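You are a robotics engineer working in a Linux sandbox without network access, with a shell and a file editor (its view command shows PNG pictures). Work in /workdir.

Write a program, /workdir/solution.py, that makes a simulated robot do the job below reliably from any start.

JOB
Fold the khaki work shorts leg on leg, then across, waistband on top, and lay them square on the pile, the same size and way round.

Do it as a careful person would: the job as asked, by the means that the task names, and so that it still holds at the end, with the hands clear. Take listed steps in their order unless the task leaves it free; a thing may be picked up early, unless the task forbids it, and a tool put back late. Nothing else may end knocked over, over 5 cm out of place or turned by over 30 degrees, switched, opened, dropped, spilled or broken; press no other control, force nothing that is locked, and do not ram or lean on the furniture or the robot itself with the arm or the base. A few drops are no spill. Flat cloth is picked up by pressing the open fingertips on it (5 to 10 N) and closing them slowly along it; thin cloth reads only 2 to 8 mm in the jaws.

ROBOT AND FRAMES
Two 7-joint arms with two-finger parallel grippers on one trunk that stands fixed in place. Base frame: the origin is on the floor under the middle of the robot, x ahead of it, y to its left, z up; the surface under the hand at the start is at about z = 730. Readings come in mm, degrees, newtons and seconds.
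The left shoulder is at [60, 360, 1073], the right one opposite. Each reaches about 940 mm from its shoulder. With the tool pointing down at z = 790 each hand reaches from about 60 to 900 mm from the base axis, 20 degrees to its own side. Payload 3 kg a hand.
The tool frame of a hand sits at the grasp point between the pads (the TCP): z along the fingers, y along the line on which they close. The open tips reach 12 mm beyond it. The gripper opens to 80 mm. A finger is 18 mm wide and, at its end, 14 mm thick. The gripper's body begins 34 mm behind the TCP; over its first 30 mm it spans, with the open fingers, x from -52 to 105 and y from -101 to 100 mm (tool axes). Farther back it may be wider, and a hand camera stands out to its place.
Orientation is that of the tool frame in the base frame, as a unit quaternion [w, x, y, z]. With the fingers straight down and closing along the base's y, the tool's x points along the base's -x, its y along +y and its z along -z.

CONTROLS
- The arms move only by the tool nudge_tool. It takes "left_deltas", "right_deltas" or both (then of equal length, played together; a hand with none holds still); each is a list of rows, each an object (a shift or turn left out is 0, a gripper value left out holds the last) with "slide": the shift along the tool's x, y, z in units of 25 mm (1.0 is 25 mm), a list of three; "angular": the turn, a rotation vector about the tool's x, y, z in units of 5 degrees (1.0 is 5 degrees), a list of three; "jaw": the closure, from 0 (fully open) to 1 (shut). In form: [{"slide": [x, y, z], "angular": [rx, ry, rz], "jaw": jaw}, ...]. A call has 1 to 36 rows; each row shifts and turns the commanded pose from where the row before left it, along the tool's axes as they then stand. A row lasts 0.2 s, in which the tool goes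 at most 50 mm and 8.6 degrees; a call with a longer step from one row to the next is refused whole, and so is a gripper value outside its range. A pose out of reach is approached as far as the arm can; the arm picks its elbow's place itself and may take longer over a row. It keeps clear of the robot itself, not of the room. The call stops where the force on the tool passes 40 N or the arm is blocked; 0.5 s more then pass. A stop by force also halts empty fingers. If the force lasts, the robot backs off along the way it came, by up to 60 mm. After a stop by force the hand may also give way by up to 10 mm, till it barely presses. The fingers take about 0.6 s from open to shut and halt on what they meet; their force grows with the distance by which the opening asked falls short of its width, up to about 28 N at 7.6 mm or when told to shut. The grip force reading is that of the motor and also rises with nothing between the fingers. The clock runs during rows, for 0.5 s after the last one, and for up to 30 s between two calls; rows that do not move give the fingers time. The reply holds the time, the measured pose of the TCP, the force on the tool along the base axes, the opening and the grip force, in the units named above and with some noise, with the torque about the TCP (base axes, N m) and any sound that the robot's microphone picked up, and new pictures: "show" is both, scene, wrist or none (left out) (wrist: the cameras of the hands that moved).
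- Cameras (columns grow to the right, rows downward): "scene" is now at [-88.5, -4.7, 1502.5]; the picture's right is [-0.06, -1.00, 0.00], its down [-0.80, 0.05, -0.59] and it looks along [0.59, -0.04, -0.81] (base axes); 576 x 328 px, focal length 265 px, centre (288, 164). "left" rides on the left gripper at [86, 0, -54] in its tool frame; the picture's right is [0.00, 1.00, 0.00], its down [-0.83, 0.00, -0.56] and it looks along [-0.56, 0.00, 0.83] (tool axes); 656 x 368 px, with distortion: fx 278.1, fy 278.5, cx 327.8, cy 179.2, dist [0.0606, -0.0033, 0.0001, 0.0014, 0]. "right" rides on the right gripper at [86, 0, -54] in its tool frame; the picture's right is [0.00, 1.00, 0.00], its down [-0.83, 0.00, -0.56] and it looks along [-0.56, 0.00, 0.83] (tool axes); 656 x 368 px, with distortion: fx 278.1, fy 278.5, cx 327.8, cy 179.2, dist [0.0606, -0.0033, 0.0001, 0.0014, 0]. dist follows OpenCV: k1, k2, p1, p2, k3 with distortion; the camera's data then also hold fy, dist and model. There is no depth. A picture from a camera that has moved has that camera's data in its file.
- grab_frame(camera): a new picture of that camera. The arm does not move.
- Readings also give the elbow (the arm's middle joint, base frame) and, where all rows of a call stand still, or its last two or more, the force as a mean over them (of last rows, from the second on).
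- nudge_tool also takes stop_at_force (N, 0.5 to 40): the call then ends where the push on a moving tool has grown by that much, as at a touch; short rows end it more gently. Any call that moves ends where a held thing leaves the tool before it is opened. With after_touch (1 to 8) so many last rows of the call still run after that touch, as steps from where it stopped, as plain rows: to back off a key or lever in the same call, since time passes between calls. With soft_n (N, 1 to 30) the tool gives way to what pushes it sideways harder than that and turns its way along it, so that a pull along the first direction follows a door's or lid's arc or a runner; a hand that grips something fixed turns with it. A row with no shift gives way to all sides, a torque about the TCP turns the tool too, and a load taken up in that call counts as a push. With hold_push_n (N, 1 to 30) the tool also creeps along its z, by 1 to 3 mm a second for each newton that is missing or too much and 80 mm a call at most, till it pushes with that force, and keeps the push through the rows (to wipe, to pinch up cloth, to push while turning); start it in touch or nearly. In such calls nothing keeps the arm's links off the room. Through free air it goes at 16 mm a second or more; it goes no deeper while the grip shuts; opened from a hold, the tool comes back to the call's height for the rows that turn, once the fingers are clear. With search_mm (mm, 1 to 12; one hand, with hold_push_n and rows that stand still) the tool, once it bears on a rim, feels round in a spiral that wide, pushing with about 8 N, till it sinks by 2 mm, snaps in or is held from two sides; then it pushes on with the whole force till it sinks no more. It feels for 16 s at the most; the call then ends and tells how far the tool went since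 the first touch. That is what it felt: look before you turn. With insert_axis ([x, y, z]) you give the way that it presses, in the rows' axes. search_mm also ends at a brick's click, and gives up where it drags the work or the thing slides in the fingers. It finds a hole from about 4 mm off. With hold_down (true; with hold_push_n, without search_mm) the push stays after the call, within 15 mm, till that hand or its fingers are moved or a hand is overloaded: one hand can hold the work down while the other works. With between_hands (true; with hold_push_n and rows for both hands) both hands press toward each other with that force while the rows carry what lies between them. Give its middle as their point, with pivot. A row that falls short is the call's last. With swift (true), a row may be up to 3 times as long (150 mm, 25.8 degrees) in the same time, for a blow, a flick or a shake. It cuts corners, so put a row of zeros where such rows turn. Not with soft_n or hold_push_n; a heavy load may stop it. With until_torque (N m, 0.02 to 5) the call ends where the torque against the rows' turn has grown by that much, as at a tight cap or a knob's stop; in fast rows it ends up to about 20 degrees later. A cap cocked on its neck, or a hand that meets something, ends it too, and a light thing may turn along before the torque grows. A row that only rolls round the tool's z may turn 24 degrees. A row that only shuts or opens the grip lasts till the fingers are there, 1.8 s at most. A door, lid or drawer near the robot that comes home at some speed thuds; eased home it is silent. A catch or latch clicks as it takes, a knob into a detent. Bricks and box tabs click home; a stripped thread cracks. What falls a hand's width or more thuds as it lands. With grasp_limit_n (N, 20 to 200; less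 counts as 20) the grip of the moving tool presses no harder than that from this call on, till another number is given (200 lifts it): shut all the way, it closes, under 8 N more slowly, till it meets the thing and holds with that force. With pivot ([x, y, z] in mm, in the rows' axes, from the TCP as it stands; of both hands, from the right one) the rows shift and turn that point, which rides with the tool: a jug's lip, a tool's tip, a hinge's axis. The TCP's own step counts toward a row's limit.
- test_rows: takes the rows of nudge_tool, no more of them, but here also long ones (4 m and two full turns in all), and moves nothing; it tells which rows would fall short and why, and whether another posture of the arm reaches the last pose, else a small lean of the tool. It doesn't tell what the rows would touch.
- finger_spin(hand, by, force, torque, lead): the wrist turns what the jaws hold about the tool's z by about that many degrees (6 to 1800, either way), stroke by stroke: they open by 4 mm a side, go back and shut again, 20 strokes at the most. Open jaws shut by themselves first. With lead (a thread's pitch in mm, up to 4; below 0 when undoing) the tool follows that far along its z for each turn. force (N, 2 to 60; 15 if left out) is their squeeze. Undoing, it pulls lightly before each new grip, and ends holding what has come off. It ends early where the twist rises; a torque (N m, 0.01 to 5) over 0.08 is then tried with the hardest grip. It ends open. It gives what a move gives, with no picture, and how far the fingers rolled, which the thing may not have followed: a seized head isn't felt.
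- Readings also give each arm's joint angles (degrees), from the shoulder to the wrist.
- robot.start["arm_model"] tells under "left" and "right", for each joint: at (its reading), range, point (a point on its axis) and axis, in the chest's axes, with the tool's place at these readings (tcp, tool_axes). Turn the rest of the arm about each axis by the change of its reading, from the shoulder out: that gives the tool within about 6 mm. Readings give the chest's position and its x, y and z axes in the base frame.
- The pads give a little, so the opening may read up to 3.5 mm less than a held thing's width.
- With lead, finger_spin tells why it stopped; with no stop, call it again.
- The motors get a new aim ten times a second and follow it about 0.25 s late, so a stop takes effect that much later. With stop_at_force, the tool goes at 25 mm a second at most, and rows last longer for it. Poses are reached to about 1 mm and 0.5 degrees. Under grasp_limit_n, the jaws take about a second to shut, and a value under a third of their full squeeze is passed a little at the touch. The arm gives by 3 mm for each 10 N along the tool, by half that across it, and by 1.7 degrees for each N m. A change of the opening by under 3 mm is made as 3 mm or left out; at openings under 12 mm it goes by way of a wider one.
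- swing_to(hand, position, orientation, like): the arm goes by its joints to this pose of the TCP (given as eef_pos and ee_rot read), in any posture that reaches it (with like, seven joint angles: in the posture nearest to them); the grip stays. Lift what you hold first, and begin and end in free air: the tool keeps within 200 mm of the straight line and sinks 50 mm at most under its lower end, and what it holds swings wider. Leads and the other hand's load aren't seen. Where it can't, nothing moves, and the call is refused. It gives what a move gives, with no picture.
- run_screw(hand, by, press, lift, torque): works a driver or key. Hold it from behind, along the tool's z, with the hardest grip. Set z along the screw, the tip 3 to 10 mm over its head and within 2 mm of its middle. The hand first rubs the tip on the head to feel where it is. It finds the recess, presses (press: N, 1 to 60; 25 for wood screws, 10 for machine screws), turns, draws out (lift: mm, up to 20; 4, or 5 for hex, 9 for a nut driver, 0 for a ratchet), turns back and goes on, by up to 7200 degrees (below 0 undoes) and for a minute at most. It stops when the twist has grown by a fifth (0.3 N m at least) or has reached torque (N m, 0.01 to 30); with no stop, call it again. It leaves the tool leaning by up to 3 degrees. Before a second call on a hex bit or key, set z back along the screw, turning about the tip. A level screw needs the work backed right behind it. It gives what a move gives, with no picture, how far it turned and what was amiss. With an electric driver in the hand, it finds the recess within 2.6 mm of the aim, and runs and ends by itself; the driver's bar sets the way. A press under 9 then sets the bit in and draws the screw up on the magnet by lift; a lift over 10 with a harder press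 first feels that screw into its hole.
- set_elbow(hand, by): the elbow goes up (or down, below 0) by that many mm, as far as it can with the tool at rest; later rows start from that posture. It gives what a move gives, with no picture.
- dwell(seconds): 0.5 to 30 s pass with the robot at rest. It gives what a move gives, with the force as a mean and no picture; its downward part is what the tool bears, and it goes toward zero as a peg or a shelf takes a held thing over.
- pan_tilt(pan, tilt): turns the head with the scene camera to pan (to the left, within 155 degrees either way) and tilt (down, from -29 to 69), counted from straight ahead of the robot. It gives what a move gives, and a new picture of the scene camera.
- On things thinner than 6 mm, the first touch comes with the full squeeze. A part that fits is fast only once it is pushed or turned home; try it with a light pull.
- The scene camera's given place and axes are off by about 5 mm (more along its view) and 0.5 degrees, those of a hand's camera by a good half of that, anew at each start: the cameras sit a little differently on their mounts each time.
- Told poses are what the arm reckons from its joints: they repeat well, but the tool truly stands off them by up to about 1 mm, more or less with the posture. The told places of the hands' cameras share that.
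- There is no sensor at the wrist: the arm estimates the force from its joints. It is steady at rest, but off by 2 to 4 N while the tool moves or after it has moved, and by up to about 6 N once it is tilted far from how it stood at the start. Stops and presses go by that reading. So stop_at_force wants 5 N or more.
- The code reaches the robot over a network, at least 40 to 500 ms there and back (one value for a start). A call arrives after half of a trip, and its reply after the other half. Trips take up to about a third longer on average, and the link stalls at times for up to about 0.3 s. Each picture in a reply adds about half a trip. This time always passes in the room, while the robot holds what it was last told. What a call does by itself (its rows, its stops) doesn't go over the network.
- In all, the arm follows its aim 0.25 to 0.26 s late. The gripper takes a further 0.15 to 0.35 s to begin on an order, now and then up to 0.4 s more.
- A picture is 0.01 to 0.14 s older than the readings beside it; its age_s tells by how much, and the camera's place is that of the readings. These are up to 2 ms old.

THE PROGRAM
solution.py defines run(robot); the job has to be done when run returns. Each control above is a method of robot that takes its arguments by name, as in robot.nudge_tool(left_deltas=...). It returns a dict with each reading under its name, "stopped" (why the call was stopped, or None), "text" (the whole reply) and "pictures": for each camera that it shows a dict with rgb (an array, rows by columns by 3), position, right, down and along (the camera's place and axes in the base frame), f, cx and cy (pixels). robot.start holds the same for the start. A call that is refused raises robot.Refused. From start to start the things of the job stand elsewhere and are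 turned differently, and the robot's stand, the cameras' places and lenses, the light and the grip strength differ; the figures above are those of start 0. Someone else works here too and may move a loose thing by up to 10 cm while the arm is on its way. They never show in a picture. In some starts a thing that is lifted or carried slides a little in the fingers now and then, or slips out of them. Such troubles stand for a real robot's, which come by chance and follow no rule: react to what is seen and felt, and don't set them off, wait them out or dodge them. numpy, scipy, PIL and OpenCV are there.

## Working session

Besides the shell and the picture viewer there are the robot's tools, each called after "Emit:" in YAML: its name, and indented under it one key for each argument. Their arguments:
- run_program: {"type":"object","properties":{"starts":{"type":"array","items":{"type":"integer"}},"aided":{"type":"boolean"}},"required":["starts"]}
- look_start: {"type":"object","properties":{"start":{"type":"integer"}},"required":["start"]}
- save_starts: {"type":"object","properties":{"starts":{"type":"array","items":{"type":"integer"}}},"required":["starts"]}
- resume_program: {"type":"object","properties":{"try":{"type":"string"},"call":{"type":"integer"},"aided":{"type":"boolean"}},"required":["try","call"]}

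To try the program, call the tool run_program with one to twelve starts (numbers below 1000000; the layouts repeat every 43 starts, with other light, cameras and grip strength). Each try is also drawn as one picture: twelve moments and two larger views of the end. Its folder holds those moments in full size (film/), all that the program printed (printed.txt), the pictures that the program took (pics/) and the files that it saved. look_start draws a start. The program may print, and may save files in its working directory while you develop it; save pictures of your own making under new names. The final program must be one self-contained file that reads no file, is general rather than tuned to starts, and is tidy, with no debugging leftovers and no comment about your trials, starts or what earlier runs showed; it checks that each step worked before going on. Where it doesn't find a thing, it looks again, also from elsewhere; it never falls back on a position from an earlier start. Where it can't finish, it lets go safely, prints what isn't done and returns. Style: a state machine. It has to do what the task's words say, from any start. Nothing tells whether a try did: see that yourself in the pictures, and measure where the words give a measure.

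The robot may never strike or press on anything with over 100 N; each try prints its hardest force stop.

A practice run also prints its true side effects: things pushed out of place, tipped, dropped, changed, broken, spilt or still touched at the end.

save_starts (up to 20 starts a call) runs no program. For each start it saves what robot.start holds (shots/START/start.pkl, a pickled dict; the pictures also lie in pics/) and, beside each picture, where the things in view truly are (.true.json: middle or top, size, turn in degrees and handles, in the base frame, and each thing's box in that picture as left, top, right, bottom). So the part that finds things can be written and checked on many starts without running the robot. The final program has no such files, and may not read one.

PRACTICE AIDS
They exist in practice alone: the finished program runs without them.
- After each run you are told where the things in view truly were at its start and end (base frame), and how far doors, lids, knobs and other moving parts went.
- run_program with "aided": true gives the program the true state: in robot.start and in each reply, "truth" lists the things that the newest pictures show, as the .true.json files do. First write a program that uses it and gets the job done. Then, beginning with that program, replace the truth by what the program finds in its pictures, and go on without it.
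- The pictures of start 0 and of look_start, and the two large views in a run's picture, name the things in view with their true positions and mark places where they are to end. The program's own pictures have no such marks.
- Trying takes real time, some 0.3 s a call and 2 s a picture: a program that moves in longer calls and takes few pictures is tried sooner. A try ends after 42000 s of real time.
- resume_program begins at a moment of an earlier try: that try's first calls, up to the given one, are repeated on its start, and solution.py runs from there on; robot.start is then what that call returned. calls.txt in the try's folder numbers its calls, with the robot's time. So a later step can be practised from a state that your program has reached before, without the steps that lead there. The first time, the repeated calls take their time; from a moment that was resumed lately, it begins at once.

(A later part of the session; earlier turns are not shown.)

View /workdir/m0.png

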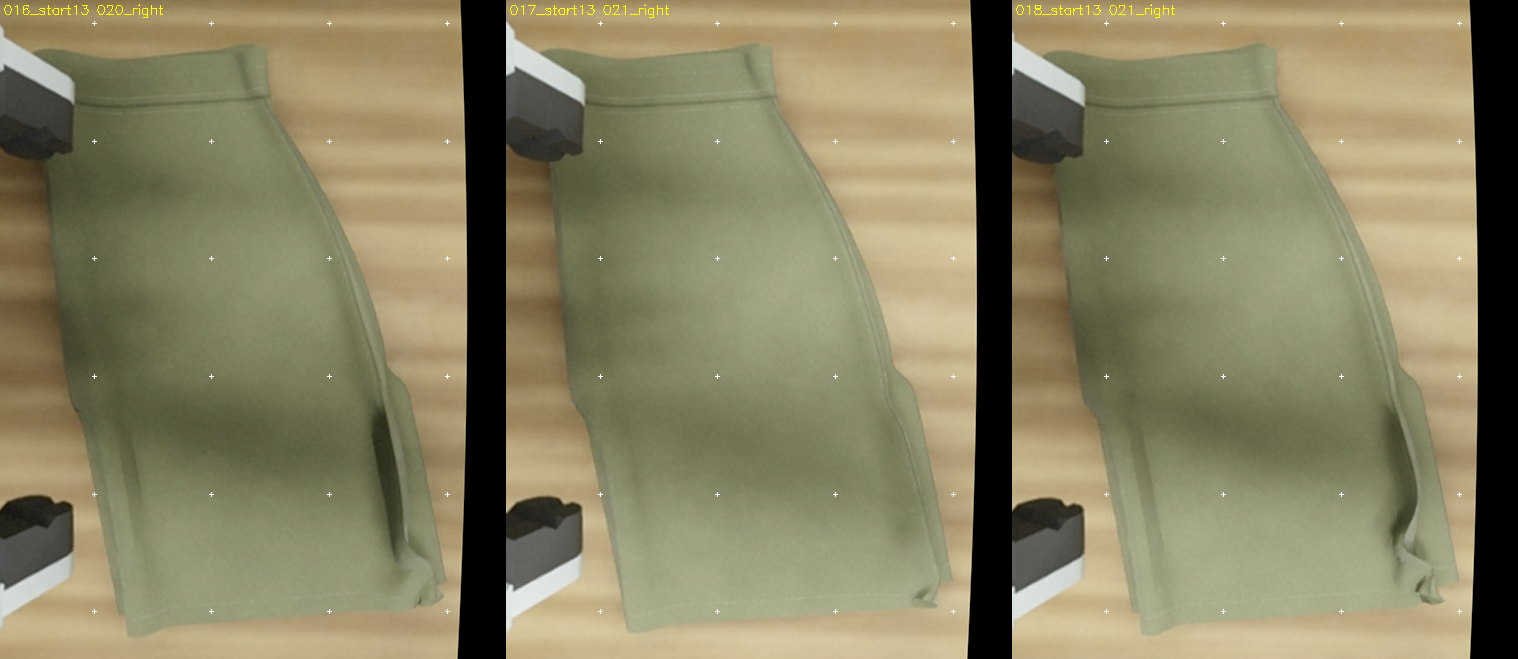

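```bash
cd /workdir; ls; ls dev; cat dev/lib.py; cat dev/mk.sh; cat dev/last.sh
```

```text
dev
m0.png
m1.png
pics
runs
shots
solution.py
start0
tools.py
crop.py
e1.py
e2.py
e3.py
e3b.py
e4.py
e5.py
e6.py
e7.py
e8.py
kin.py
last.sh
lib.py
mk.sh
mont.py
top.py
import math, pickle, time
import numpy as np, cv2
from scipy.spatial.transform import Rotation as Rot

def quat_to_mat(q):
    return Rot.from_quat([q[1],q[2],q[3],q[0]]).as_matrix()
def mat_to_quat(R):
    q=Rot.from_matrix(R).as_quat(); return [float(q[3]),float(q[0]),float(q[1]),float(q[2])]
def rotv(axis,deg):
    a=np.array(axis,float); return Rot.from_rotvec(a/np.linalg.norm(a)*math.radians(deg)).as_matrix()
DOWN=np.diag([-1.,1.,-1.])
def tool(yaw=0,lean=0,toward=0):
    """fingers down, turned by yaw about z, tips leaning out by lean toward the compass direction"""
    t=math.radians(toward)
    return rotv([math.sin(t),-math.cos(t),0],lean)@rotv([0,0,1],yaw)@DOWN
HANDS=('left','right')
class Bot:
    def __init__(s,robot):
        s.r=robot; s.last=robot.start; s.jaw={}; s.cmd={}
        for h in HANDS:
            s.sync(h); s.jaw[h]=0.0 if s.last[h+'_width']>70 else (1.0 if s.last[h+'_width']<15 else 1-s.last[h+'_width']/80)
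    def pose(s,h): return np.array(s.last[h+'_eef_pos'],float),quat_to_mat(s.last[h+'_ee_rot'])
    def sync(s,h): s.cmd[h]=s.pose(h)
    def log(s,tag):
        l=s.last
        print(tag,'t',l['clock'],'stop',l['stopped'],'|',' | '.join(f"{h[0]} {l[h+'_eef_pos']} F{l[h+'_force']} w{l[h+'_width']} g{l[h+'_finger_force']}" for h in HANDS))
    def truth(s):
        for t in s.last.get('truth',[]) if isinstance(s.last.get('truth'),list) else [s.last.get('truth')]: print('   T',t)
    def rows(s,h,path):
        p,R=s.cmd[h]; out=[]
        for q,Q,j in path:
            out.append(dict(slide=[float(v) for v in R.T@(q-p)/25],angular=[float(v) for v in Rot.from_matrix(R.T@Q).as_rotvec(degrees=True)/5],jaw=float(j)))
            p,R=q,Q
        return out
    def play(s,paths,**kw):
        n=max(len(v) for v in paths.values())
        paths={h:v+[v[-1]]*(n-len(v)) for h,v in paths.items()}
        show=kw.pop('show',None)
        k=math.ceil(n/36); size=math.ceil(n/k)
        for i in range(0,n,size):
            args={h+'_deltas':s.rows(h,v[i:i+size]) for h,v in paths.items()}
            if show and i+size>=n: args['show']=show
            s.last=s.r.nudge_tool(**args,**kw)
            for h,v in paths.items():
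                e=v[min(i+size,n)-1]; s.jaw[h]=e[2]
                s.sync(h)
                d=np.linalg.norm(s.cmd[h][0]-e[0])
                if d>12 and not kw:
                    print('  short',h,round(d,1),s.last['text']); raise RuntimeError('short')
            if s.last['stopped']: break
        return s.last
    def line(s,goals,step=40,turn=7,jaw=None,**kw):
        n=1
        goals={h:(np.array(g[0],float) if g[0] is not None else s.cmd[h][0],g[1] if g[1] is not None else s.cmd[h][1]) for h,g in goals.items()}
        for h,(q,Q) in goals.items():
            p,R=s.cmd[h]
            n=max(n,math.ceil(np.linalg.norm(q-p)/step),math.ceil(math.degrees(Rot.from_matrix(R.T@Q).magnitude())/turn))
        paths={}
        for h,(q,Q) in goals.items():
            p,R=s.cmd[h]; w=Rot.from_matrix(R.T@Q).as_rotvec()
            paths[h]=[(p+(q-p)*i/n,R@Rot.from_rotvec(w*i/n).as_matrix(),s.jaw[h] if jaw is None else jaw) for i in range(1,n+1)]
        return s.play(paths,**kw)
    def to(s,h,p=None,R=None,**kw): return s.line({h:(p,R)},**kw)
    def by(s,h,d,**kw): return s.line({h:(s.cmd[h][0]+np.array(d,float),None)},**kw)
    def jaws(s,hands,seq,**kw):
        return s.play({h:[(*s.cmd[h],j) for j in seq] for h in hands},**kw)
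    def pic(s,cam):
        s.last=s.r.grab_frame(camera=cam); return s.last['pictures'][cam]

    def shorts(s):
        return [t for t in s.last['truth'] if 'khaki' in t['name']][0]
    def pinch(s,targets,opening,push=7,n=5,z0=752,show=None):
        j0=1-opening/80
        s.line({h:([t[0][0],t[0][1],z0+35],t[1]) for h,t in targets.items()},jaw=j0)
        s.line({h:([t[0][0],t[0][1],z0],t[1]) for h,t in targets.items()})
        kw={'show':show} if show else {}
        s.jaws(list(targets),[j0]*10,hold_push_n=push,**kw); s.log('touch')
        s.jaws(list(targets),list(np.linspace(j0,1,n+1)[1:])+[1],hold_push_n=push,**kw); s.log('pinch')
        if s.last['stopped']: s.jaws(list(targets),[1,1]); s.log('shut')
def variant(name):
    import os
    for i in range(100):
        try: os.mkdir(f'/tmp/var_{name}_{i}'); print('variant',i); return i
        except FileExistsError: pass
def unit(v): v=np.array(v,float); return v/np.linalg.norm(v)
def dense(keys,step=30,turn=6):
    """keys: list of dicts hand->(p,R); returns hand->list of (p,R) evenly cut"""
    out={h:[] for h in keys[0]}
    for a,b in zip(keys,keys[1:]):
        n=1
        for h in a:
            n=max(n,math.ceil(np.linalg.norm(np.array(b[h][0])-a[h][0])/step),math.ceil(math.degrees(Rot.from_matrix(a[h][1].T@b[h][1]).magnitude())/turn))
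        for h in a:
            w=Rot.from_matrix(a[h][1].T@b[h][1]).as_rotvec()
            out[h]+=[(np.array(a[h][0])+(np.array(b[h][0])-a[h][0])*i/n,a[h][1]@Rot.from_rotvec(w*i/n).as_matrix()) for i in range(1,n+1)]
    return out
def follow(b,keys,step=30,turn=6,**kw):
    d=dense([{h:b.cmd[h] for h in keys[0]}]+keys,step,turn)
    return b.play({h:[(p,R,b.jaw[h]) for p,R in v] for h,v in d.items()},**kw)
def survey(b,x,y,h='right'):
    b.line({'left':([560,380,1050],tool()),'right':([560,-380,1050],tool())},show='scene')
    b.line({h:([x+60,y,1130],tool(0,-25,0))},show='wrist'); b.truth()
def view_pose(target,dist,yaw,tilt=6):
    """pose from which the hand camera sees target from about straight above"""
    R=tool(yaw,34-tilt,yaw+180); cam=np.array([target[0],target[1],target[2]+dist])
    return cam-R@np.array([86,0,-54.]),R
def inspect(b,c,dist=360):
    b.line({'left':([560,420,1000],tool()),'right':view_pose([c[0],c[1]-20,740],dist,90)},show='both')
    print('   T',b.shorts())
#!/bin/bash
cat /workdir/dev/lib.py "$@" > /workdir/solution.py
ls -dt /workdir/runs/* | head -${1:-1} | sort
```

```bash
cd /workdir; cat dev/e3.py; echo ------; cat dev/e3b.py; echo ------; cat dev/e6.py; echo -----; cat dev/e8.py; echo ----; cat dev/kin.py; echo ----; cat tools.py; cat dev/top.py dev/mont.py dev/crop.py
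```

```text
def run(robot):
    b=Bot(robot)
    hl,hr,wr,wl=[np.array(c[:2]) for c in b.shorts()['own_corners']]
    a=unit((hl+hr)/2-(wl+wr)/2); n=unit(hl-hr); yaw=math.degrees(math.atan2(n[1],n[0]))-90
    al=40; out=n*math.cos(math.radians(al))+a*math.sin(math.radians(al))
    W=wl+a*22; H=hl-out*12
    RL=tool(yaw,15,yaw); RR0=tool(yaw+al,15,yaw+al)
    b.line({'left':([*W,830],RL),'right':([450,50,900],RR0)})
    b.line({'right':([*H,830],RR0)})
    b.pinch({'left':(W,RL),'right':(H,RR0)},50,show='wrist')
    out1=-n*math.cos(math.radians(al))+a*math.sin(math.radians(al))
    W1=wr+a*22+n*20; H1=hr-out1*26
    keys=[]
    for t in np.linspace(0,1,13)[1:]:
        c=(1-math.cos(math.pi*t))/2; s=math.sin(math.pi*t); y=yaw+al*(1-2*c)
        keys.append({'left':(np.r_[W+(W1-W)*c,748+12*t+120*s],RL),'right':(np.r_[H+(H1-H)*c,748+12*t+200*s],tool(y,15*(1-c),y))})
    for k in (keys[:3],keys[3:6],keys[6:9],keys[9:]):
        follow(b,k,show='both'); b.log('arc')
    b.jaws(['left','right'],[0.4,0.4],show='wrist')
    b.line({h:(b.cmd[h][0]+[10,0,60],None) for h in HANDS},show='wrist')
    b.line({'left':([600,330,1000],tool()),'right':([560,-330,1000],tool())},show='both'); b.truth()
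------

def run(robot):
    b=Bot(robot); v=variant('e3b')
    hl,hr,wr,wl=[np.array(c[:2]) for c in [[266.0, 416.0], [316.0, -216.0], [785.0, -60.0], [753.0, 332.0]]]
    a=unit((hl+hr)/2-(wl+wr)/2); n=unit(hl-hr); yaw=math.degrees(math.atan2(n[1],n[0]))-90
    al=40; out=n*math.cos(math.radians(al))+a*math.sin(math.radians(al))
    W=wl+a*22; H=hl-out*12
    out1=-n*math.cos(math.radians(al))+a*math.sin(math.radians(al))
    W1=wr+a*22+n*42; H1=hr-out1*22+n*26
    hw,hh,st,tip=[(110,170,0,0),(110,170,8,20),(90,130,8,0)][v]
    keys=[]
    for t in np.linspace(0,1,13)[1:]:
        c=(1-math.cos(math.pi*t))/2; s=math.sin(math.pi*t); y=yaw+al*(1-2*c); e=st*min(1,4*t)*(1 if t<0.99 else 0.5)
        T=rotv([*a,0],-tip*c)
        keys.append({'left':(np.r_[W+(W1-W)*c-a*e/2,748+12*t+hw*s],tool(yaw,15,yaw)),'right':(np.r_[H+(H1-H)*c+a*e/2,748+12*t+hh*s],T@tool(y,15*(1-c),y))})
    for k in (keys[:6],keys[6:9],keys[9:11],keys[11:]):
        follow(b,k,show='wrist'); b.log('arc')
    b.jaws(['left','right'],[0.0,0.0])
    b.line({'left':(b.cmd['left'][0]+[25,-15,50],None),'right':(b.cmd['right'][0]+np.r_[out1*25,50],None)})
    b.to('right',[450,-200,900]); inspect(b,(540,-20))
------

def run(robot):
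    b=Bot(robot); yaw=7
    RL=tool(yaw-90,15,yaw-90); RR=tool(yaw+90)
    L=np.array([492,84]); R=np.array([517,-118]); span=np.linalg.norm(L-R)
    b.line({'left':([*L,850],RL),'right':([*R,850],RR)})
    b.pinch({'left':(L,RL),'right':(R,RR)},80,z0=760,show='wrist')
    b.line({'left':([*L,1080],RL),'right':([*R,1080],RR)},step=25,show='wrist'); b.log('up')
    yaw=16; a=np.array([math.cos(math.radians(yaw)),math.sin(math.radians(yaw))]); n=np.array([-a[1],a[0]])
    E=np.array([552,-502])-a*(139-29)+n*(158-32+90)
    def go(dx,z,**kw):
        b.line({'left':([*(E+a*dx),z],tool(yaw-90,35,yaw-90)),'right':([*(E+a*dx-n*span),z],tool(yaw+90))},step=25,**kw); b.log('go')
    go(270,1080,show='both'); go(230,1032); go(130,932,show='both'); go(0,806,show='both')
    b.jaws(HANDS,[0.0,0.0])
    go(0,900)
    b.line({'left':([560,330,1000],tool()),'right':([620,-480,1130],tool(0,-15,0))},show='both'); b.truth()
-----

def run(robot):
    b=Bot(robot)
    def piles():
        b.pic('scene'); T={t['name']:t for t in b.last['truth'] if 'folded' in t['name']}
        print('   ',[(k[7:11],t['centre'],t['yaw'],t['tilt']) for k,t in T.items()]); return T
    T=piles(); g=T['folded grey shorts']; c=np.array(g['centre'][:2]); yaw=g['yaw']+90
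    R=tool(yaw+90)
    b.to('right',[*c,850],R); b.to('right',[*c,781])
    b.jaws(['right'],[0]*10,hold_push_n=6); b.log('touch')
    b.to('right',b.cmd['right'][0]+[-10,40,0],step=6,hold_push_n=6); b.log('drag'); piles()
    b.jaws(['right'],[0]*6,hold_push_n=15); b.log('touch')
    b.to('right',b.cmd['right'][0]+[-10,40,0],step=6,hold_push_n=15); b.log('drag'); piles()
    b.by('right',[0,0,80]); T=piles()
    g=T['folded blue shorts']; c=np.array(g['centre'][:2]); yaw=g['yaw']+90
    a=np.array([math.cos(math.radians(yaw)),math.sin(math.radians(yaw))]); n=np.array([-a[1],a[0]])
    P=c-n*190-a*20; R=tool(yaw+90,15,yaw+90)
    b.to('right',[*P,850],R); b.to('right',[*P,749],show='wrist'); b.log('side')
    for k in range(1,4):
        b.to('right',[*(P+n*k*30),749],step=8); b.log('push'); piles()
    b.to('right',[*(P+n*70),749],show='wrist'); b.by('right',[0,0,110]); T=piles()
    g=T['folded blue shorts']; c=np.array(g['centre'][:2]); yaw=g['yaw']+90
    a=np.array([math.cos(math.radians(yaw)),math.sin(math.radians(yaw))]); n=np.array([-a[1],a[0]])
    P=c+n*185; R=tool(yaw+90,30,yaw-90)
    b.to('right',[*P,860],R); b.to('right',[*P,750],show='wrist'); b.log('side')
    for k in range(1,4):
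        b.to('right',[*(P-n*k*45),750],step=8); b.log('push'); piles()
    b.to('right',[*(P-n*115),750],show='wrist'); b.by('right',[0,0,110],show='both'); T=piles()
----
import numpy as np, pickle, math, sys
sys.path.insert(0,'/workdir/dev')
from lib import *
S=pickle.load(open('/workdir/shots/0/start.pkl','rb'))
CH=np.array([0,0,1073.])
class Arm:
    def __init__(s,h):
        m=S['arm_model'][h]; s.at=np.array(m['at']); s.rng=np.array(m['range']); s.pt=np.array(m['point'])+CH
        s.ax=np.array(m['axis']); s.ax/=np.linalg.norm(s.ax,axis=1)[:,None]; s.tcp=np.array(m['tcp'])+CH; s.R=np.array(m['tool_axes']).T; s.q=s.at.copy()
    def fk(s,q):
        R=np.eye(3);t=np.zeros(3);P=[];A=[]
        for i in range(7):
            P.append(R@s.pt[i]+t);A.append(R@s.ax[i])
            r=rotv(s.ax[i],q[i]-s.at[i]); t=R@(s.pt[i]-r@s.pt[i])+t; R=R@r
        return R@s.tcp+t,R@s.R,np.array(P),np.array(A)
    def ik(s,p,R,q=None,it=120):
        q=(s.q if q is None else q).copy()
        for k in range(it):
            t,Q,P,A=s.fk(q)
            e=np.r_[(p-t)/300,Rot.from_matrix(R@Q.T).as_rotvec()]
            if np.linalg.norm(e)<1e-3 and k>10: break
            J=np.vstack([np.cross(A,t-P).T/300,A.T]); Ji=J.T@np.linalg.inv(J@J.T+1e-3*np.eye(6))
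            mid=s.rng.mean(1);half=np.ptp(s.rng,axis=1)/2; g=-((q-mid)/half)**7*0.3; g[2]-=q[2]/1500
            if k>it*0.6: g*=0
            dq=Ji@np.clip(e,-.2,.2)+(np.eye(7)-Ji@J)@g
            q=np.clip(q+np.degrees(dq),s.rng[:,0]+1,s.rng[:,1]-1)
        t,Q,P,A=s.fk(q); s.q=q
        return q,np.linalg.norm(p-t),math.degrees(Rot.from_matrix(R@Q.T).magnitude()),P
def wrist(h,p,R):
    d=np.array(p)-207*R[:,2]-np.array([60,360 if h=='left' else -360,1073]); dz=d@R[:,2]; dr=math.sqrt(d@d-dz*dz)
    return math.hypot(dr-88,dz)
----
import numpy as np, cv2, pickle, json
def project(p,P):
    d=P-np.array(p['position'])
    x=d@np.array(p['right']); y=d@np.array(p['down']); z=d@np.array(p['along'])
    z=np.where(z>1,z,np.nan)
    x=x/z;y=y/z
    if 'dist' in p:
        k1,k2,p1,p2,k3=p['dist']; r2=x*x+y*y
        r2=np.where(r2<3,r2,np.nan)
        g=1+k1*r2+k2*r2**2+k3*r2**3
        x,y=x*g+2*p1*x*y+p2*(r2+2*x*x), y*g+p1*(r2+2*y*y)+2*p2*x*y
    return p['f']*x+p['cx'], p.get('fy',p['f'])*y+p['cy']
def top(p,z=732,x0=150,x1=900,y0=-850,y1=450,s=1.0):
    X,Y=np.meshgrid(np.arange(x1,x0,-s),np.arange(y1,y0,-s),indexing='ij')
    u,v=project(p,np.stack([X,Y,np.full_like(X,z)],-1))
    u=np.nan_to_num(u,nan=-9);v=np.nan_to_num(v,nan=-9)
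    return cv2.remap(np.ascontiguousarray(p['rgb']),u.astype(np.float32),v.astype(np.float32),cv2.INTER_CUBIC)
def loadpic(path):
    p=json.load(open(path.replace('.png','.json')));p['rgb']=cv2.imread(path)[...,::-1].copy();return p
import sys,os; sys.path.insert(0,'/workdir')
from tools import *
# top.py cols z x0 x1 y0 y1 mm_per_px files
cols=int(sys.argv[1]);z,x0,x1,y0,y1,s=map(float,sys.argv[2:8]);ims=[]
for f in sys.argv[8:]:
    im=top(loadpic(f),z,x0,x1,y0,y1,s)[...,::-1]; im=(255*(im/255.)**0.7).astype(np.uint8).copy()
    for x in range(int(x0//100+1)*100,int(x1),100):
        for y in range(int(y0//100+1)*100,int(y1),100): cv2.drawMarker(im,(int((y1-y)/s),int((x1-x)/s)),(255,255,255),0,5)
    cv2.putText(im,f.split('/')[-3]+' '+os.path.basename(f)[:-4],(3,14),0,0.45,(0,255,255),1); ims.append(im)
H,W=ims[0].shape[:2];rows=-(-len(ims)//cols);out=np.zeros((rows*H,cols*W,3),np.uint8)
for k,i in enumerate(ims): out[k//cols*H:k//cols*H+H,k%cols*W:k%cols*W+W]=i
cv2.imwrite('/workdir/m0.png',out)
import sys,cv2,numpy as np,os
# mont.py cols scale files...
cols=int(sys.argv[1]);sc=float(sys.argv[2]);fs=sys.argv[3:]
ims=[]
for f in fs:
    im=cv2.imread(f); im=cv2.resize(im,None,fx=sc,fy=sc,interpolation=cv2.INTER_CUBIC if sc>1 else cv2.INTER_AREA)
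    cv2.putText(im,os.path.basename(f)[:-4],(3,14),0,0.5,(0,255,255),1); ims.append(im)
H=max(i.shape[0] for i in ims);W=max(i.shape[1] for i in ims)
rows=-(-len(ims)//cols);out=np.zeros((rows*H,cols*W,3),np.uint8)
for k,i in enumerate(ims): out[k//cols*H:k//cols*H+i.shape[0],k%cols*W:k%cols*W+i.shape[1]]=i
cv2.imwrite('/workdir/m0.png',out)
import sys,cv2,numpy as np,os
# crop.py cols scale x0 y0 x1 y1 files...
cols=int(sys.argv[1]);sc=float(sys.argv[2]);x0,y0,x1,y1=map(int,sys.argv[3:7]);fs=sys.argv[7:]
ims=[]
for f in fs:
    im=cv2.imread(f)[y0:y1,x0:x1]; im=(255*(im/255.)**0.6).astype(np.uint8); im=cv2.resize(im,None,fx=sc,fy=sc,interpolation=cv2.INTER_CUBIC if sc>1 else cv2.INTER_AREA)
    cv2.putText(im,f.split('/')[-3][:3]+' '+os.path.basename(f)[:-4],(3,14),0,0.45,(0,255,255),1); ims.append(im)
H=max(i.shape[0] for i in ims);W=max(i.shape[1] for i in ims)
rows=-(-len(ims)//cols);out=np.zeros((rows*H,cols*W,3),np.uint8)
for k,i in enumerate(ims): out[k//cols*H:k//cols*H+i.shape[0],k%cols*W:k%cols*W+i.shape[1]]=i
cv2.imwrite('/workdir/m0.png',out)
```

View /workdir/start0/pics/000_scene.png

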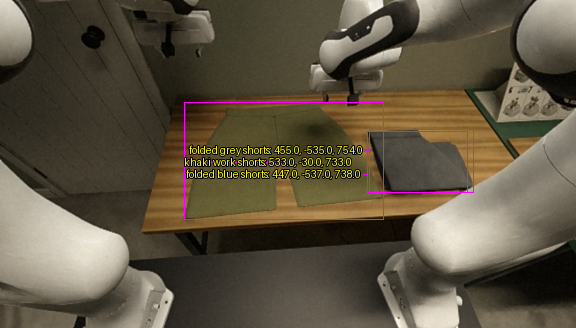

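```bash
cd /workdir; ls runs; ls shots/0 shots/0/*; cat shots/0/pics/*scene.true.json | head -c 3500; echo; python3 - <<'E'
import json,glob,numpy as np
for i in range(20):
    f=glob.glob(f'shots/{i}/pics/*scene.true.json')[0]
    T=json.load(open(f)); T=T if isinstance(T,list) else T.get('things',T)
    k=[t for t in T if 'khaki' in t['name']][0]; g=[t for t in T if 'grey' in t['name']][0]; b=[t for t in T if 'blue' in t['name']][0]
    print(i,[c[:2] for c in k['own_corners']],g['centre'],g['yaw']+90,b['centre'],b['yaw']+90)
E
```

```text
002_start1
003_start0
004_start0
005_start0
005_start43
005_start86
006_start13
007_start13
008_start13
009_start13
010_start13
011_start13
012_start13
013_start13
014_start3
015_start3
016_start13
017_start13
018_start13
shots/0/start.pkl

shots/0:
pics
start.pkl

shots/0/pics:
000_left.json
000_left.png
000_left.true.json
000_right.json
000_right.png
000_right.true.json
000_scene.json
000_scene.png
000_scene.true.json
{"time_s": 0.0, "things": [{"name": "khaki work shorts", "centre": [533.0, -30.0, 733.0], "corners": [[279.0, 274.0, 737.0], [312.0, -359.0, 736.0], [785.0, -215.0, 737.0], [764.0, 177.0, 741.0]], "top_z": 748.0, "own_corners": [[279.0, 274.0, 737.0], [312.0, -359.0, 736.0], [785.0, -215.0, 737.0], [764.0, 177.0, 741.0]], "lies_open": 1.0, "neck": [775.0, -17.0, 732.0], "box": [184, 102, 383, 219]}, {"name": "folded grey shorts", "centre": [455.0, -535.0, 754.0], "size": [317.0, 278.0, 16.0], "yaw": -89.0, "tilt": 0, "foot_top_z": [746.0, 762.0], "box": [369, 129, 473, 192]}, {"name": "folded blue shorts", "centre": [447.0, -537.0, 738.0], "size": [317.0, 278.0, 16.0], "yaw": -92.0, "tilt": 0, "foot_top_z": [727.0, 748.0], "box": [367, 131, 467, 192]}]}
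0 [[279.0, 274.0], [312.0, -359.0], [785.0, -215.0], [764.0, 177.0]] [455.0, -535.0, 754.0] 1.0 [447.0, -537.0, 738.0] -2.0
1 [[258.0, 360.0], [345.0, -268.0], [804.0, -84.0], [749.0, 305.0]] [472.0, -564.0, 754.0] 0.0 [464.0, -565.0, 738.0] -3.0
2 [[279.0, 324.0], [312.0, -309.0], [785.0, -165.0], [763.0, 227.0]] [580.0, -552.0, 754.0] -9.0 [576.0, -544.0, 738.0] -12.0
3 [[279.0, 224.0], [312.0, -409.0], [785.0, -265.0], [763.0, 127.0]] [584.0, -673.0, 754.0] -3.0 [575.0, -669.0, 738.0] -6.0
4 [[279.0, 274.0], [312.0, -359.0], [785.0, -215.0], [764.0, 177.0]] [560.0, -548.0, 754.0] -1.0 [552.0, -549.0, 738.0] -3.0
5 [[361.0, 385.0], [399.0, -248.0], [870.0, -100.0], [846.0, 292.0]] [561.0, -528.0, 754.0] -6.0 [555.0, -521.0, 738.0] -9.0Traceback (most recent call last):
  File "<stdin>", line 5, in <module>
IndexError: list index out of range
```

```bash
cd /workdir; ls shots; ls pics | head -30; python3 - <<'E'
import json,glob,numpy as np
for i in range(20):
    f=glob.glob(f'shots/{i}/pics/*scene.true.json')
    if not f: print(i,'none',glob.glob(f'shots/{i}/pics/*')); continue
    T=json.load(open(f[0]))['things']
    k=[t for t in T if 'khaki' in t['name']][0]; g=[t for t in T if 'grey' in t['name']][0]; b=[t for t in T if 'blue' in t['name']][0]
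    print(i,[c[:2] for c in k['own_corners']],g['centre'],g['yaw']+90,b['centre'],b['yaw']+90)
E
```

```text
0
1
10
11
12
13
14
15
16
17
18
19
2
3
4
5
6
7
8
9
0 [[279.0, 274.0], [312.0, -359.0], [785.0, -215.0], [764.0, 177.0]] [455.0, -535.0, 754.0] 1.0 [447.0, -537.0, 738.0] -2.0
1 [[258.0, 360.0], [345.0, -268.0], [804.0, -84.0], [749.0, 305.0]] [472.0, -564.0, 754.0] 0.0 [464.0, -565.0, 738.0] -3.0
2 [[279.0, 324.0], [312.0, -309.0], [785.0, -165.0], [763.0, 227.0]] [580.0, -552.0, 754.0] -9.0 [576.0, -544.0, 738.0] -12.0
3 [[279.0, 224.0], [312.0, -409.0], [785.0, -265.0], [763.0, 127.0]] [584.0, -673.0, 754.0] -3.0 [575.0, -669.0, 738.0] -6.0
4 [[279.0, 274.0], [312.0, -359.0], [785.0, -215.0], [764.0, 177.0]] [560.0, -548.0, 754.0] -1.0 [552.0, -549.0, 738.0] -3.0
5 [[361.0, 385.0], [399.0, -248.0], [870.0, -100.0], [846.0, 292.0]] [561.0, -528.0, 754.0] -6.0 [555.0, -521.0, 738.0] -9.0Traceback (most recent call last):
  File "<stdin>", line 6, in <module>
IndexError: list index out of range
```

```bash
cd /workdir; cat shots/6/pics/*scene.true.json; echo; python3 - <<'E'
import json,glob,numpy as np
for i in range(20):
    T=[]
    for f in glob.glob(f'shots/{i}/pics/*.true.json'): T+=json.load(open(f))['things']
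    g=lambda s,k:([t[k] for t in T if s in t['name']]+[None])[0]
    oc=g('khaki','own_corners')
    print(i,oc and [c[:2] for c in oc],g('grey','centre'),g('grey','yaw'),g('blue','centre'),g('blue','yaw'))
E
```

```text
{"time_s": 0.0, "things": [{"name": "khaki work shorts", "centre": [583.0, -30.0, 733.0], "corners": [[329.0, 274.0, 737.0], [362.0, -359.0, 736.0], [835.0, -215.0, 737.0], [813.0, 177.0, 741.0]], "top_z": 748.0, "own_corners": [[329.0, 274.0, 737.0], [362.0, -359.0, 736.0], [835.0, -215.0, 737.0], [813.0, 177.0, 741.0]], "lies_open": 1.0, "neck": [825.0, -17.0, 732.0], "box": [217, 109, 379, 195]}]}
0 [[279.0, 274.0], [312.0, -359.0], [785.0, -215.0], [764.0, 177.0]] [455.0, -535.0, 754.0] -89.0 [447.0, -537.0, 738.0] -92.0
1 [[258.0, 360.0], [345.0, -268.0], [804.0, -84.0], [749.0, 305.0]] [472.0, -564.0, 754.0] -90.0 [464.0, -565.0, 738.0] -93.0
2 [[279.0, 324.0], [312.0, -309.0], [785.0, -165.0], [763.0, 227.0]] [580.0, -552.0, 754.0] -99.0 [576.0, -544.0, 738.0] -102.0
3 [[279.0, 224.0], [312.0, -409.0], [785.0, -265.0], [763.0, 127.0]] [584.0, -673.0, 754.0] -93.0 [575.0, -669.0, 738.0] -96.0
4 [[279.0, 274.0], [312.0, -359.0], [785.0, -215.0], [764.0, 177.0]] [560.0, -548.0, 754.0] -91.0 [552.0, -549.0, 738.0] -93.0
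5 [[361.0, 385.0], [399.0, -248.0], [870.0, -100.0], [846.0, 292.0]] [561.0, -528.0, 754.0] -96.0 [555.0, -521.0, 738.0] -99.0
6 [[329.0, 274.0], [362.0, -359.0], [835.0, -215.0], [813.0, 177.0]] None None None None
7 [[279.0, 324.0], [312.0, -309.0], [785.0, -165.0], [763.0, 227.0]] [563.0, -534.0, 754.0] -94.0 [554.0, -530.0, 738.0] -96.0
8 [[279.0, 374.0], [312.0, -259.0], [785.0, -115.0], [763.0, 277.0]] [592.0, -495.0, 754.0] -111.0 [597.0, -481.0, 738.0] -114.0
9 [[282.0, 442.0], [289.0, -192.0], [767.0, -68.0], [762.0, 324.0]] None None None None
10 [[326.0, 375.0], [353.0, -258.0], [827.0, -118.0], [809.0, 274.0]] [568.0, -570.0, 754.0] -100.0 [564.0, -561.0, 738.0] -103.0
11 [[329.0, 374.0], [362.0, -259.0], [835.0, -115.0], [813.0, 277.0]] [648.0, -508.0, 754.0] -88.0 [640.0, -509.0, 738.0] -90.0
12 [[279.0, 324.0], [312.0, -309.0], [785.0, -165.0], [763.0, 227.0]] [480.0, -546.0, 754.0] -101.0 [478.0, -537.0, 738.0] -104.0
13 [[266.0, 416.0], [316.0, -216.0], [785.0, -60.0], [753.0, 332.0]] [552.0, -502.0, 754.0] -74.0 [543.0, -494.0, 738.0] -77.0
14 [[320.0, 366.0], [355.0, -268.0], [827.0, -122.0], [805.0, 270.0]] [481.0, -522.0, 754.0] -103.0 [479.0, -511.0, 738.0] -105.0
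15 [[279.0, 224.0], [312.0, -409.0], [785.0, -265.0], [763.0, 127.0]] [586.0, -595.0, 754.0] -88.0 [578.0, -597.0, 738.0] -91.0
16 [[329.0, 424.0], [362.0, -209.0], [835.0, -65.0], [813.0, 327.0]] [548.0, -415.0, 754.0] -73.0 [539.0, -407.0, 738.0] -76.0
17 [[279.0, 324.0], [312.0, -309.0], [785.0, -165.0], [763.0, 227.0]] [588.0, -574.0, 754.0] -112.0 [594.0, -559.0, 738.0] -115.0
18 [[279.0, 324.0], [312.0, -309.0], [785.0, -165.0], [763.0, 227.0]] [541.0, -542.0, 754.0] -66.0 [525.0, -530.0, 738.0] -68.0
19 [[279.0, 324.0], [312.0, -309.0], [785.0, -165.0], [764.0, 227.0]] [556.0, -546.0, 754.0] -88.0 [549.0, -548.0, 738.0] -91.0
```

```bash
cd /workdir; ls runs/017_start13 runs/017_start13/pics; cat runs/017_start13/calls.txt; cat runs/017_start13/printed.txt; python3 dev/mont.py 2 0.9 $(ls runs/017_start13/pics/*_{left,right}.png | sort | tail -10 | head -8)
```

```text
runs/017_start13:
calls.txt
film
film.png
pics
printed.txt
solution.py

runs/017_start13/pics:
010_left.json
010_left.png
010_right.json
010_right.png
012_left.json
012_left.png
012_right.json
012_right.png
013_left.json
013_left.png
013_right.json
013_right.png
015_left.json
015_left.png
015_right.json
015_right.png
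016_left.json
016_left.png
016_right.json
016_right.png
021_left.json
021_left.png
021_right.json
021_right.png
021_scene.json
021_scene.png
1 2.5 s nudge_tool
2 5.9 s nudge_tool
3 7.4 s nudge_tool
4 9.0 s nudge_tool
5 11.6 s nudge_tool
6 19.3 s nudge_tool
7 23.2 s nudge_tool
8 25.9 s nudge_tool
9 27.6 s nudge_tool
10 28.9 s nudge_tool
11 31.5 s nudge_tool
12 32.8 s nudge_tool
13 34.5 s nudge_tool
14 39.7 s nudge_tool
variant 1
arc t 23.2 stop None | l [748.8, 154.5, 861.1] F[-1.6, 0.0, -0.3] w2.9 g15.7 | r [296.3, 116.4, 919.8] F[0.5, 2.1, -0.9] w3.2 g8.6
arc t 25.9 stop None | l [759.4, 33.0, 834.6] F[-2.3, -0.8, -1.1] w2.9 g15.6 | r [314.1, -87.5, 877.1] F[0.3, 2.3, 1.0] w3.5 g8.5
arc t 27.6 stop None | l [763.8, -13.9, 787.8] F[-0.8, 0.2, 0.3] w2.9 g16.9 | r [322.1, -163.1, 803.3] F[-0.8, 0.8, 0.5] w3.5 g8.5
arc t 28.9 stop None | l [761.5, -19.7, 760.4] F[-1.9, -0.9, 1.7] w2.9 g16.0 | r [324.1, -172.1, 759.4] F[1.5, -0.4, 0.2] w3.5 g7.7
   T {'name': 'khaki work shorts', 'centre': [537.0, -7.0, 736.0], 'corners': [[294.0, 79.0, 732.0], [324.0, -204.0, 732.0], [785.0, -36.0, 734.0], [766.0, 146.0, 742.0]], 'top_z': 758.0, 'own_corners': [[316.0, -179.0, 747.0], [324.0, -204.0, 732.0], [785.0, -36.0, 734.0], [768.0, -36.0, 757.0]], 'lies_open': 0.51, 'neck': [765.0, 143.0, 752.0]}
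```

View /workdir/m0.png

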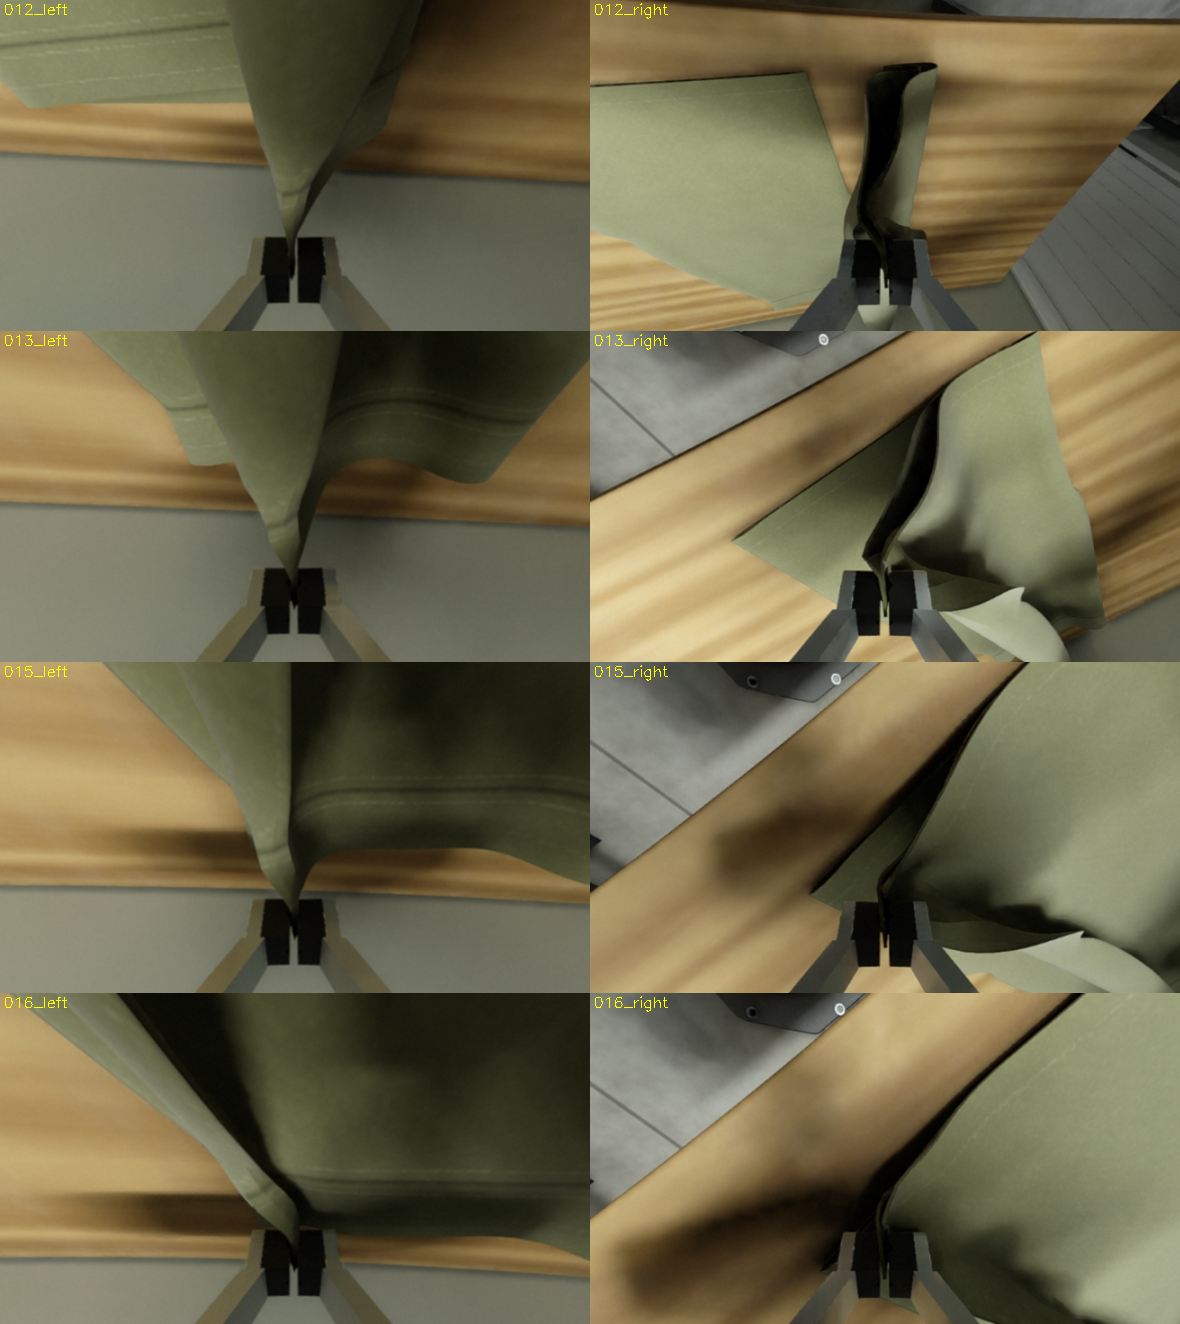

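```bash
cd /workdir; python3 dev/top.py 1 738 250 830 -280 220 0.7 runs/017_start13/pics/021_right.png
```

```text
(no output)
```

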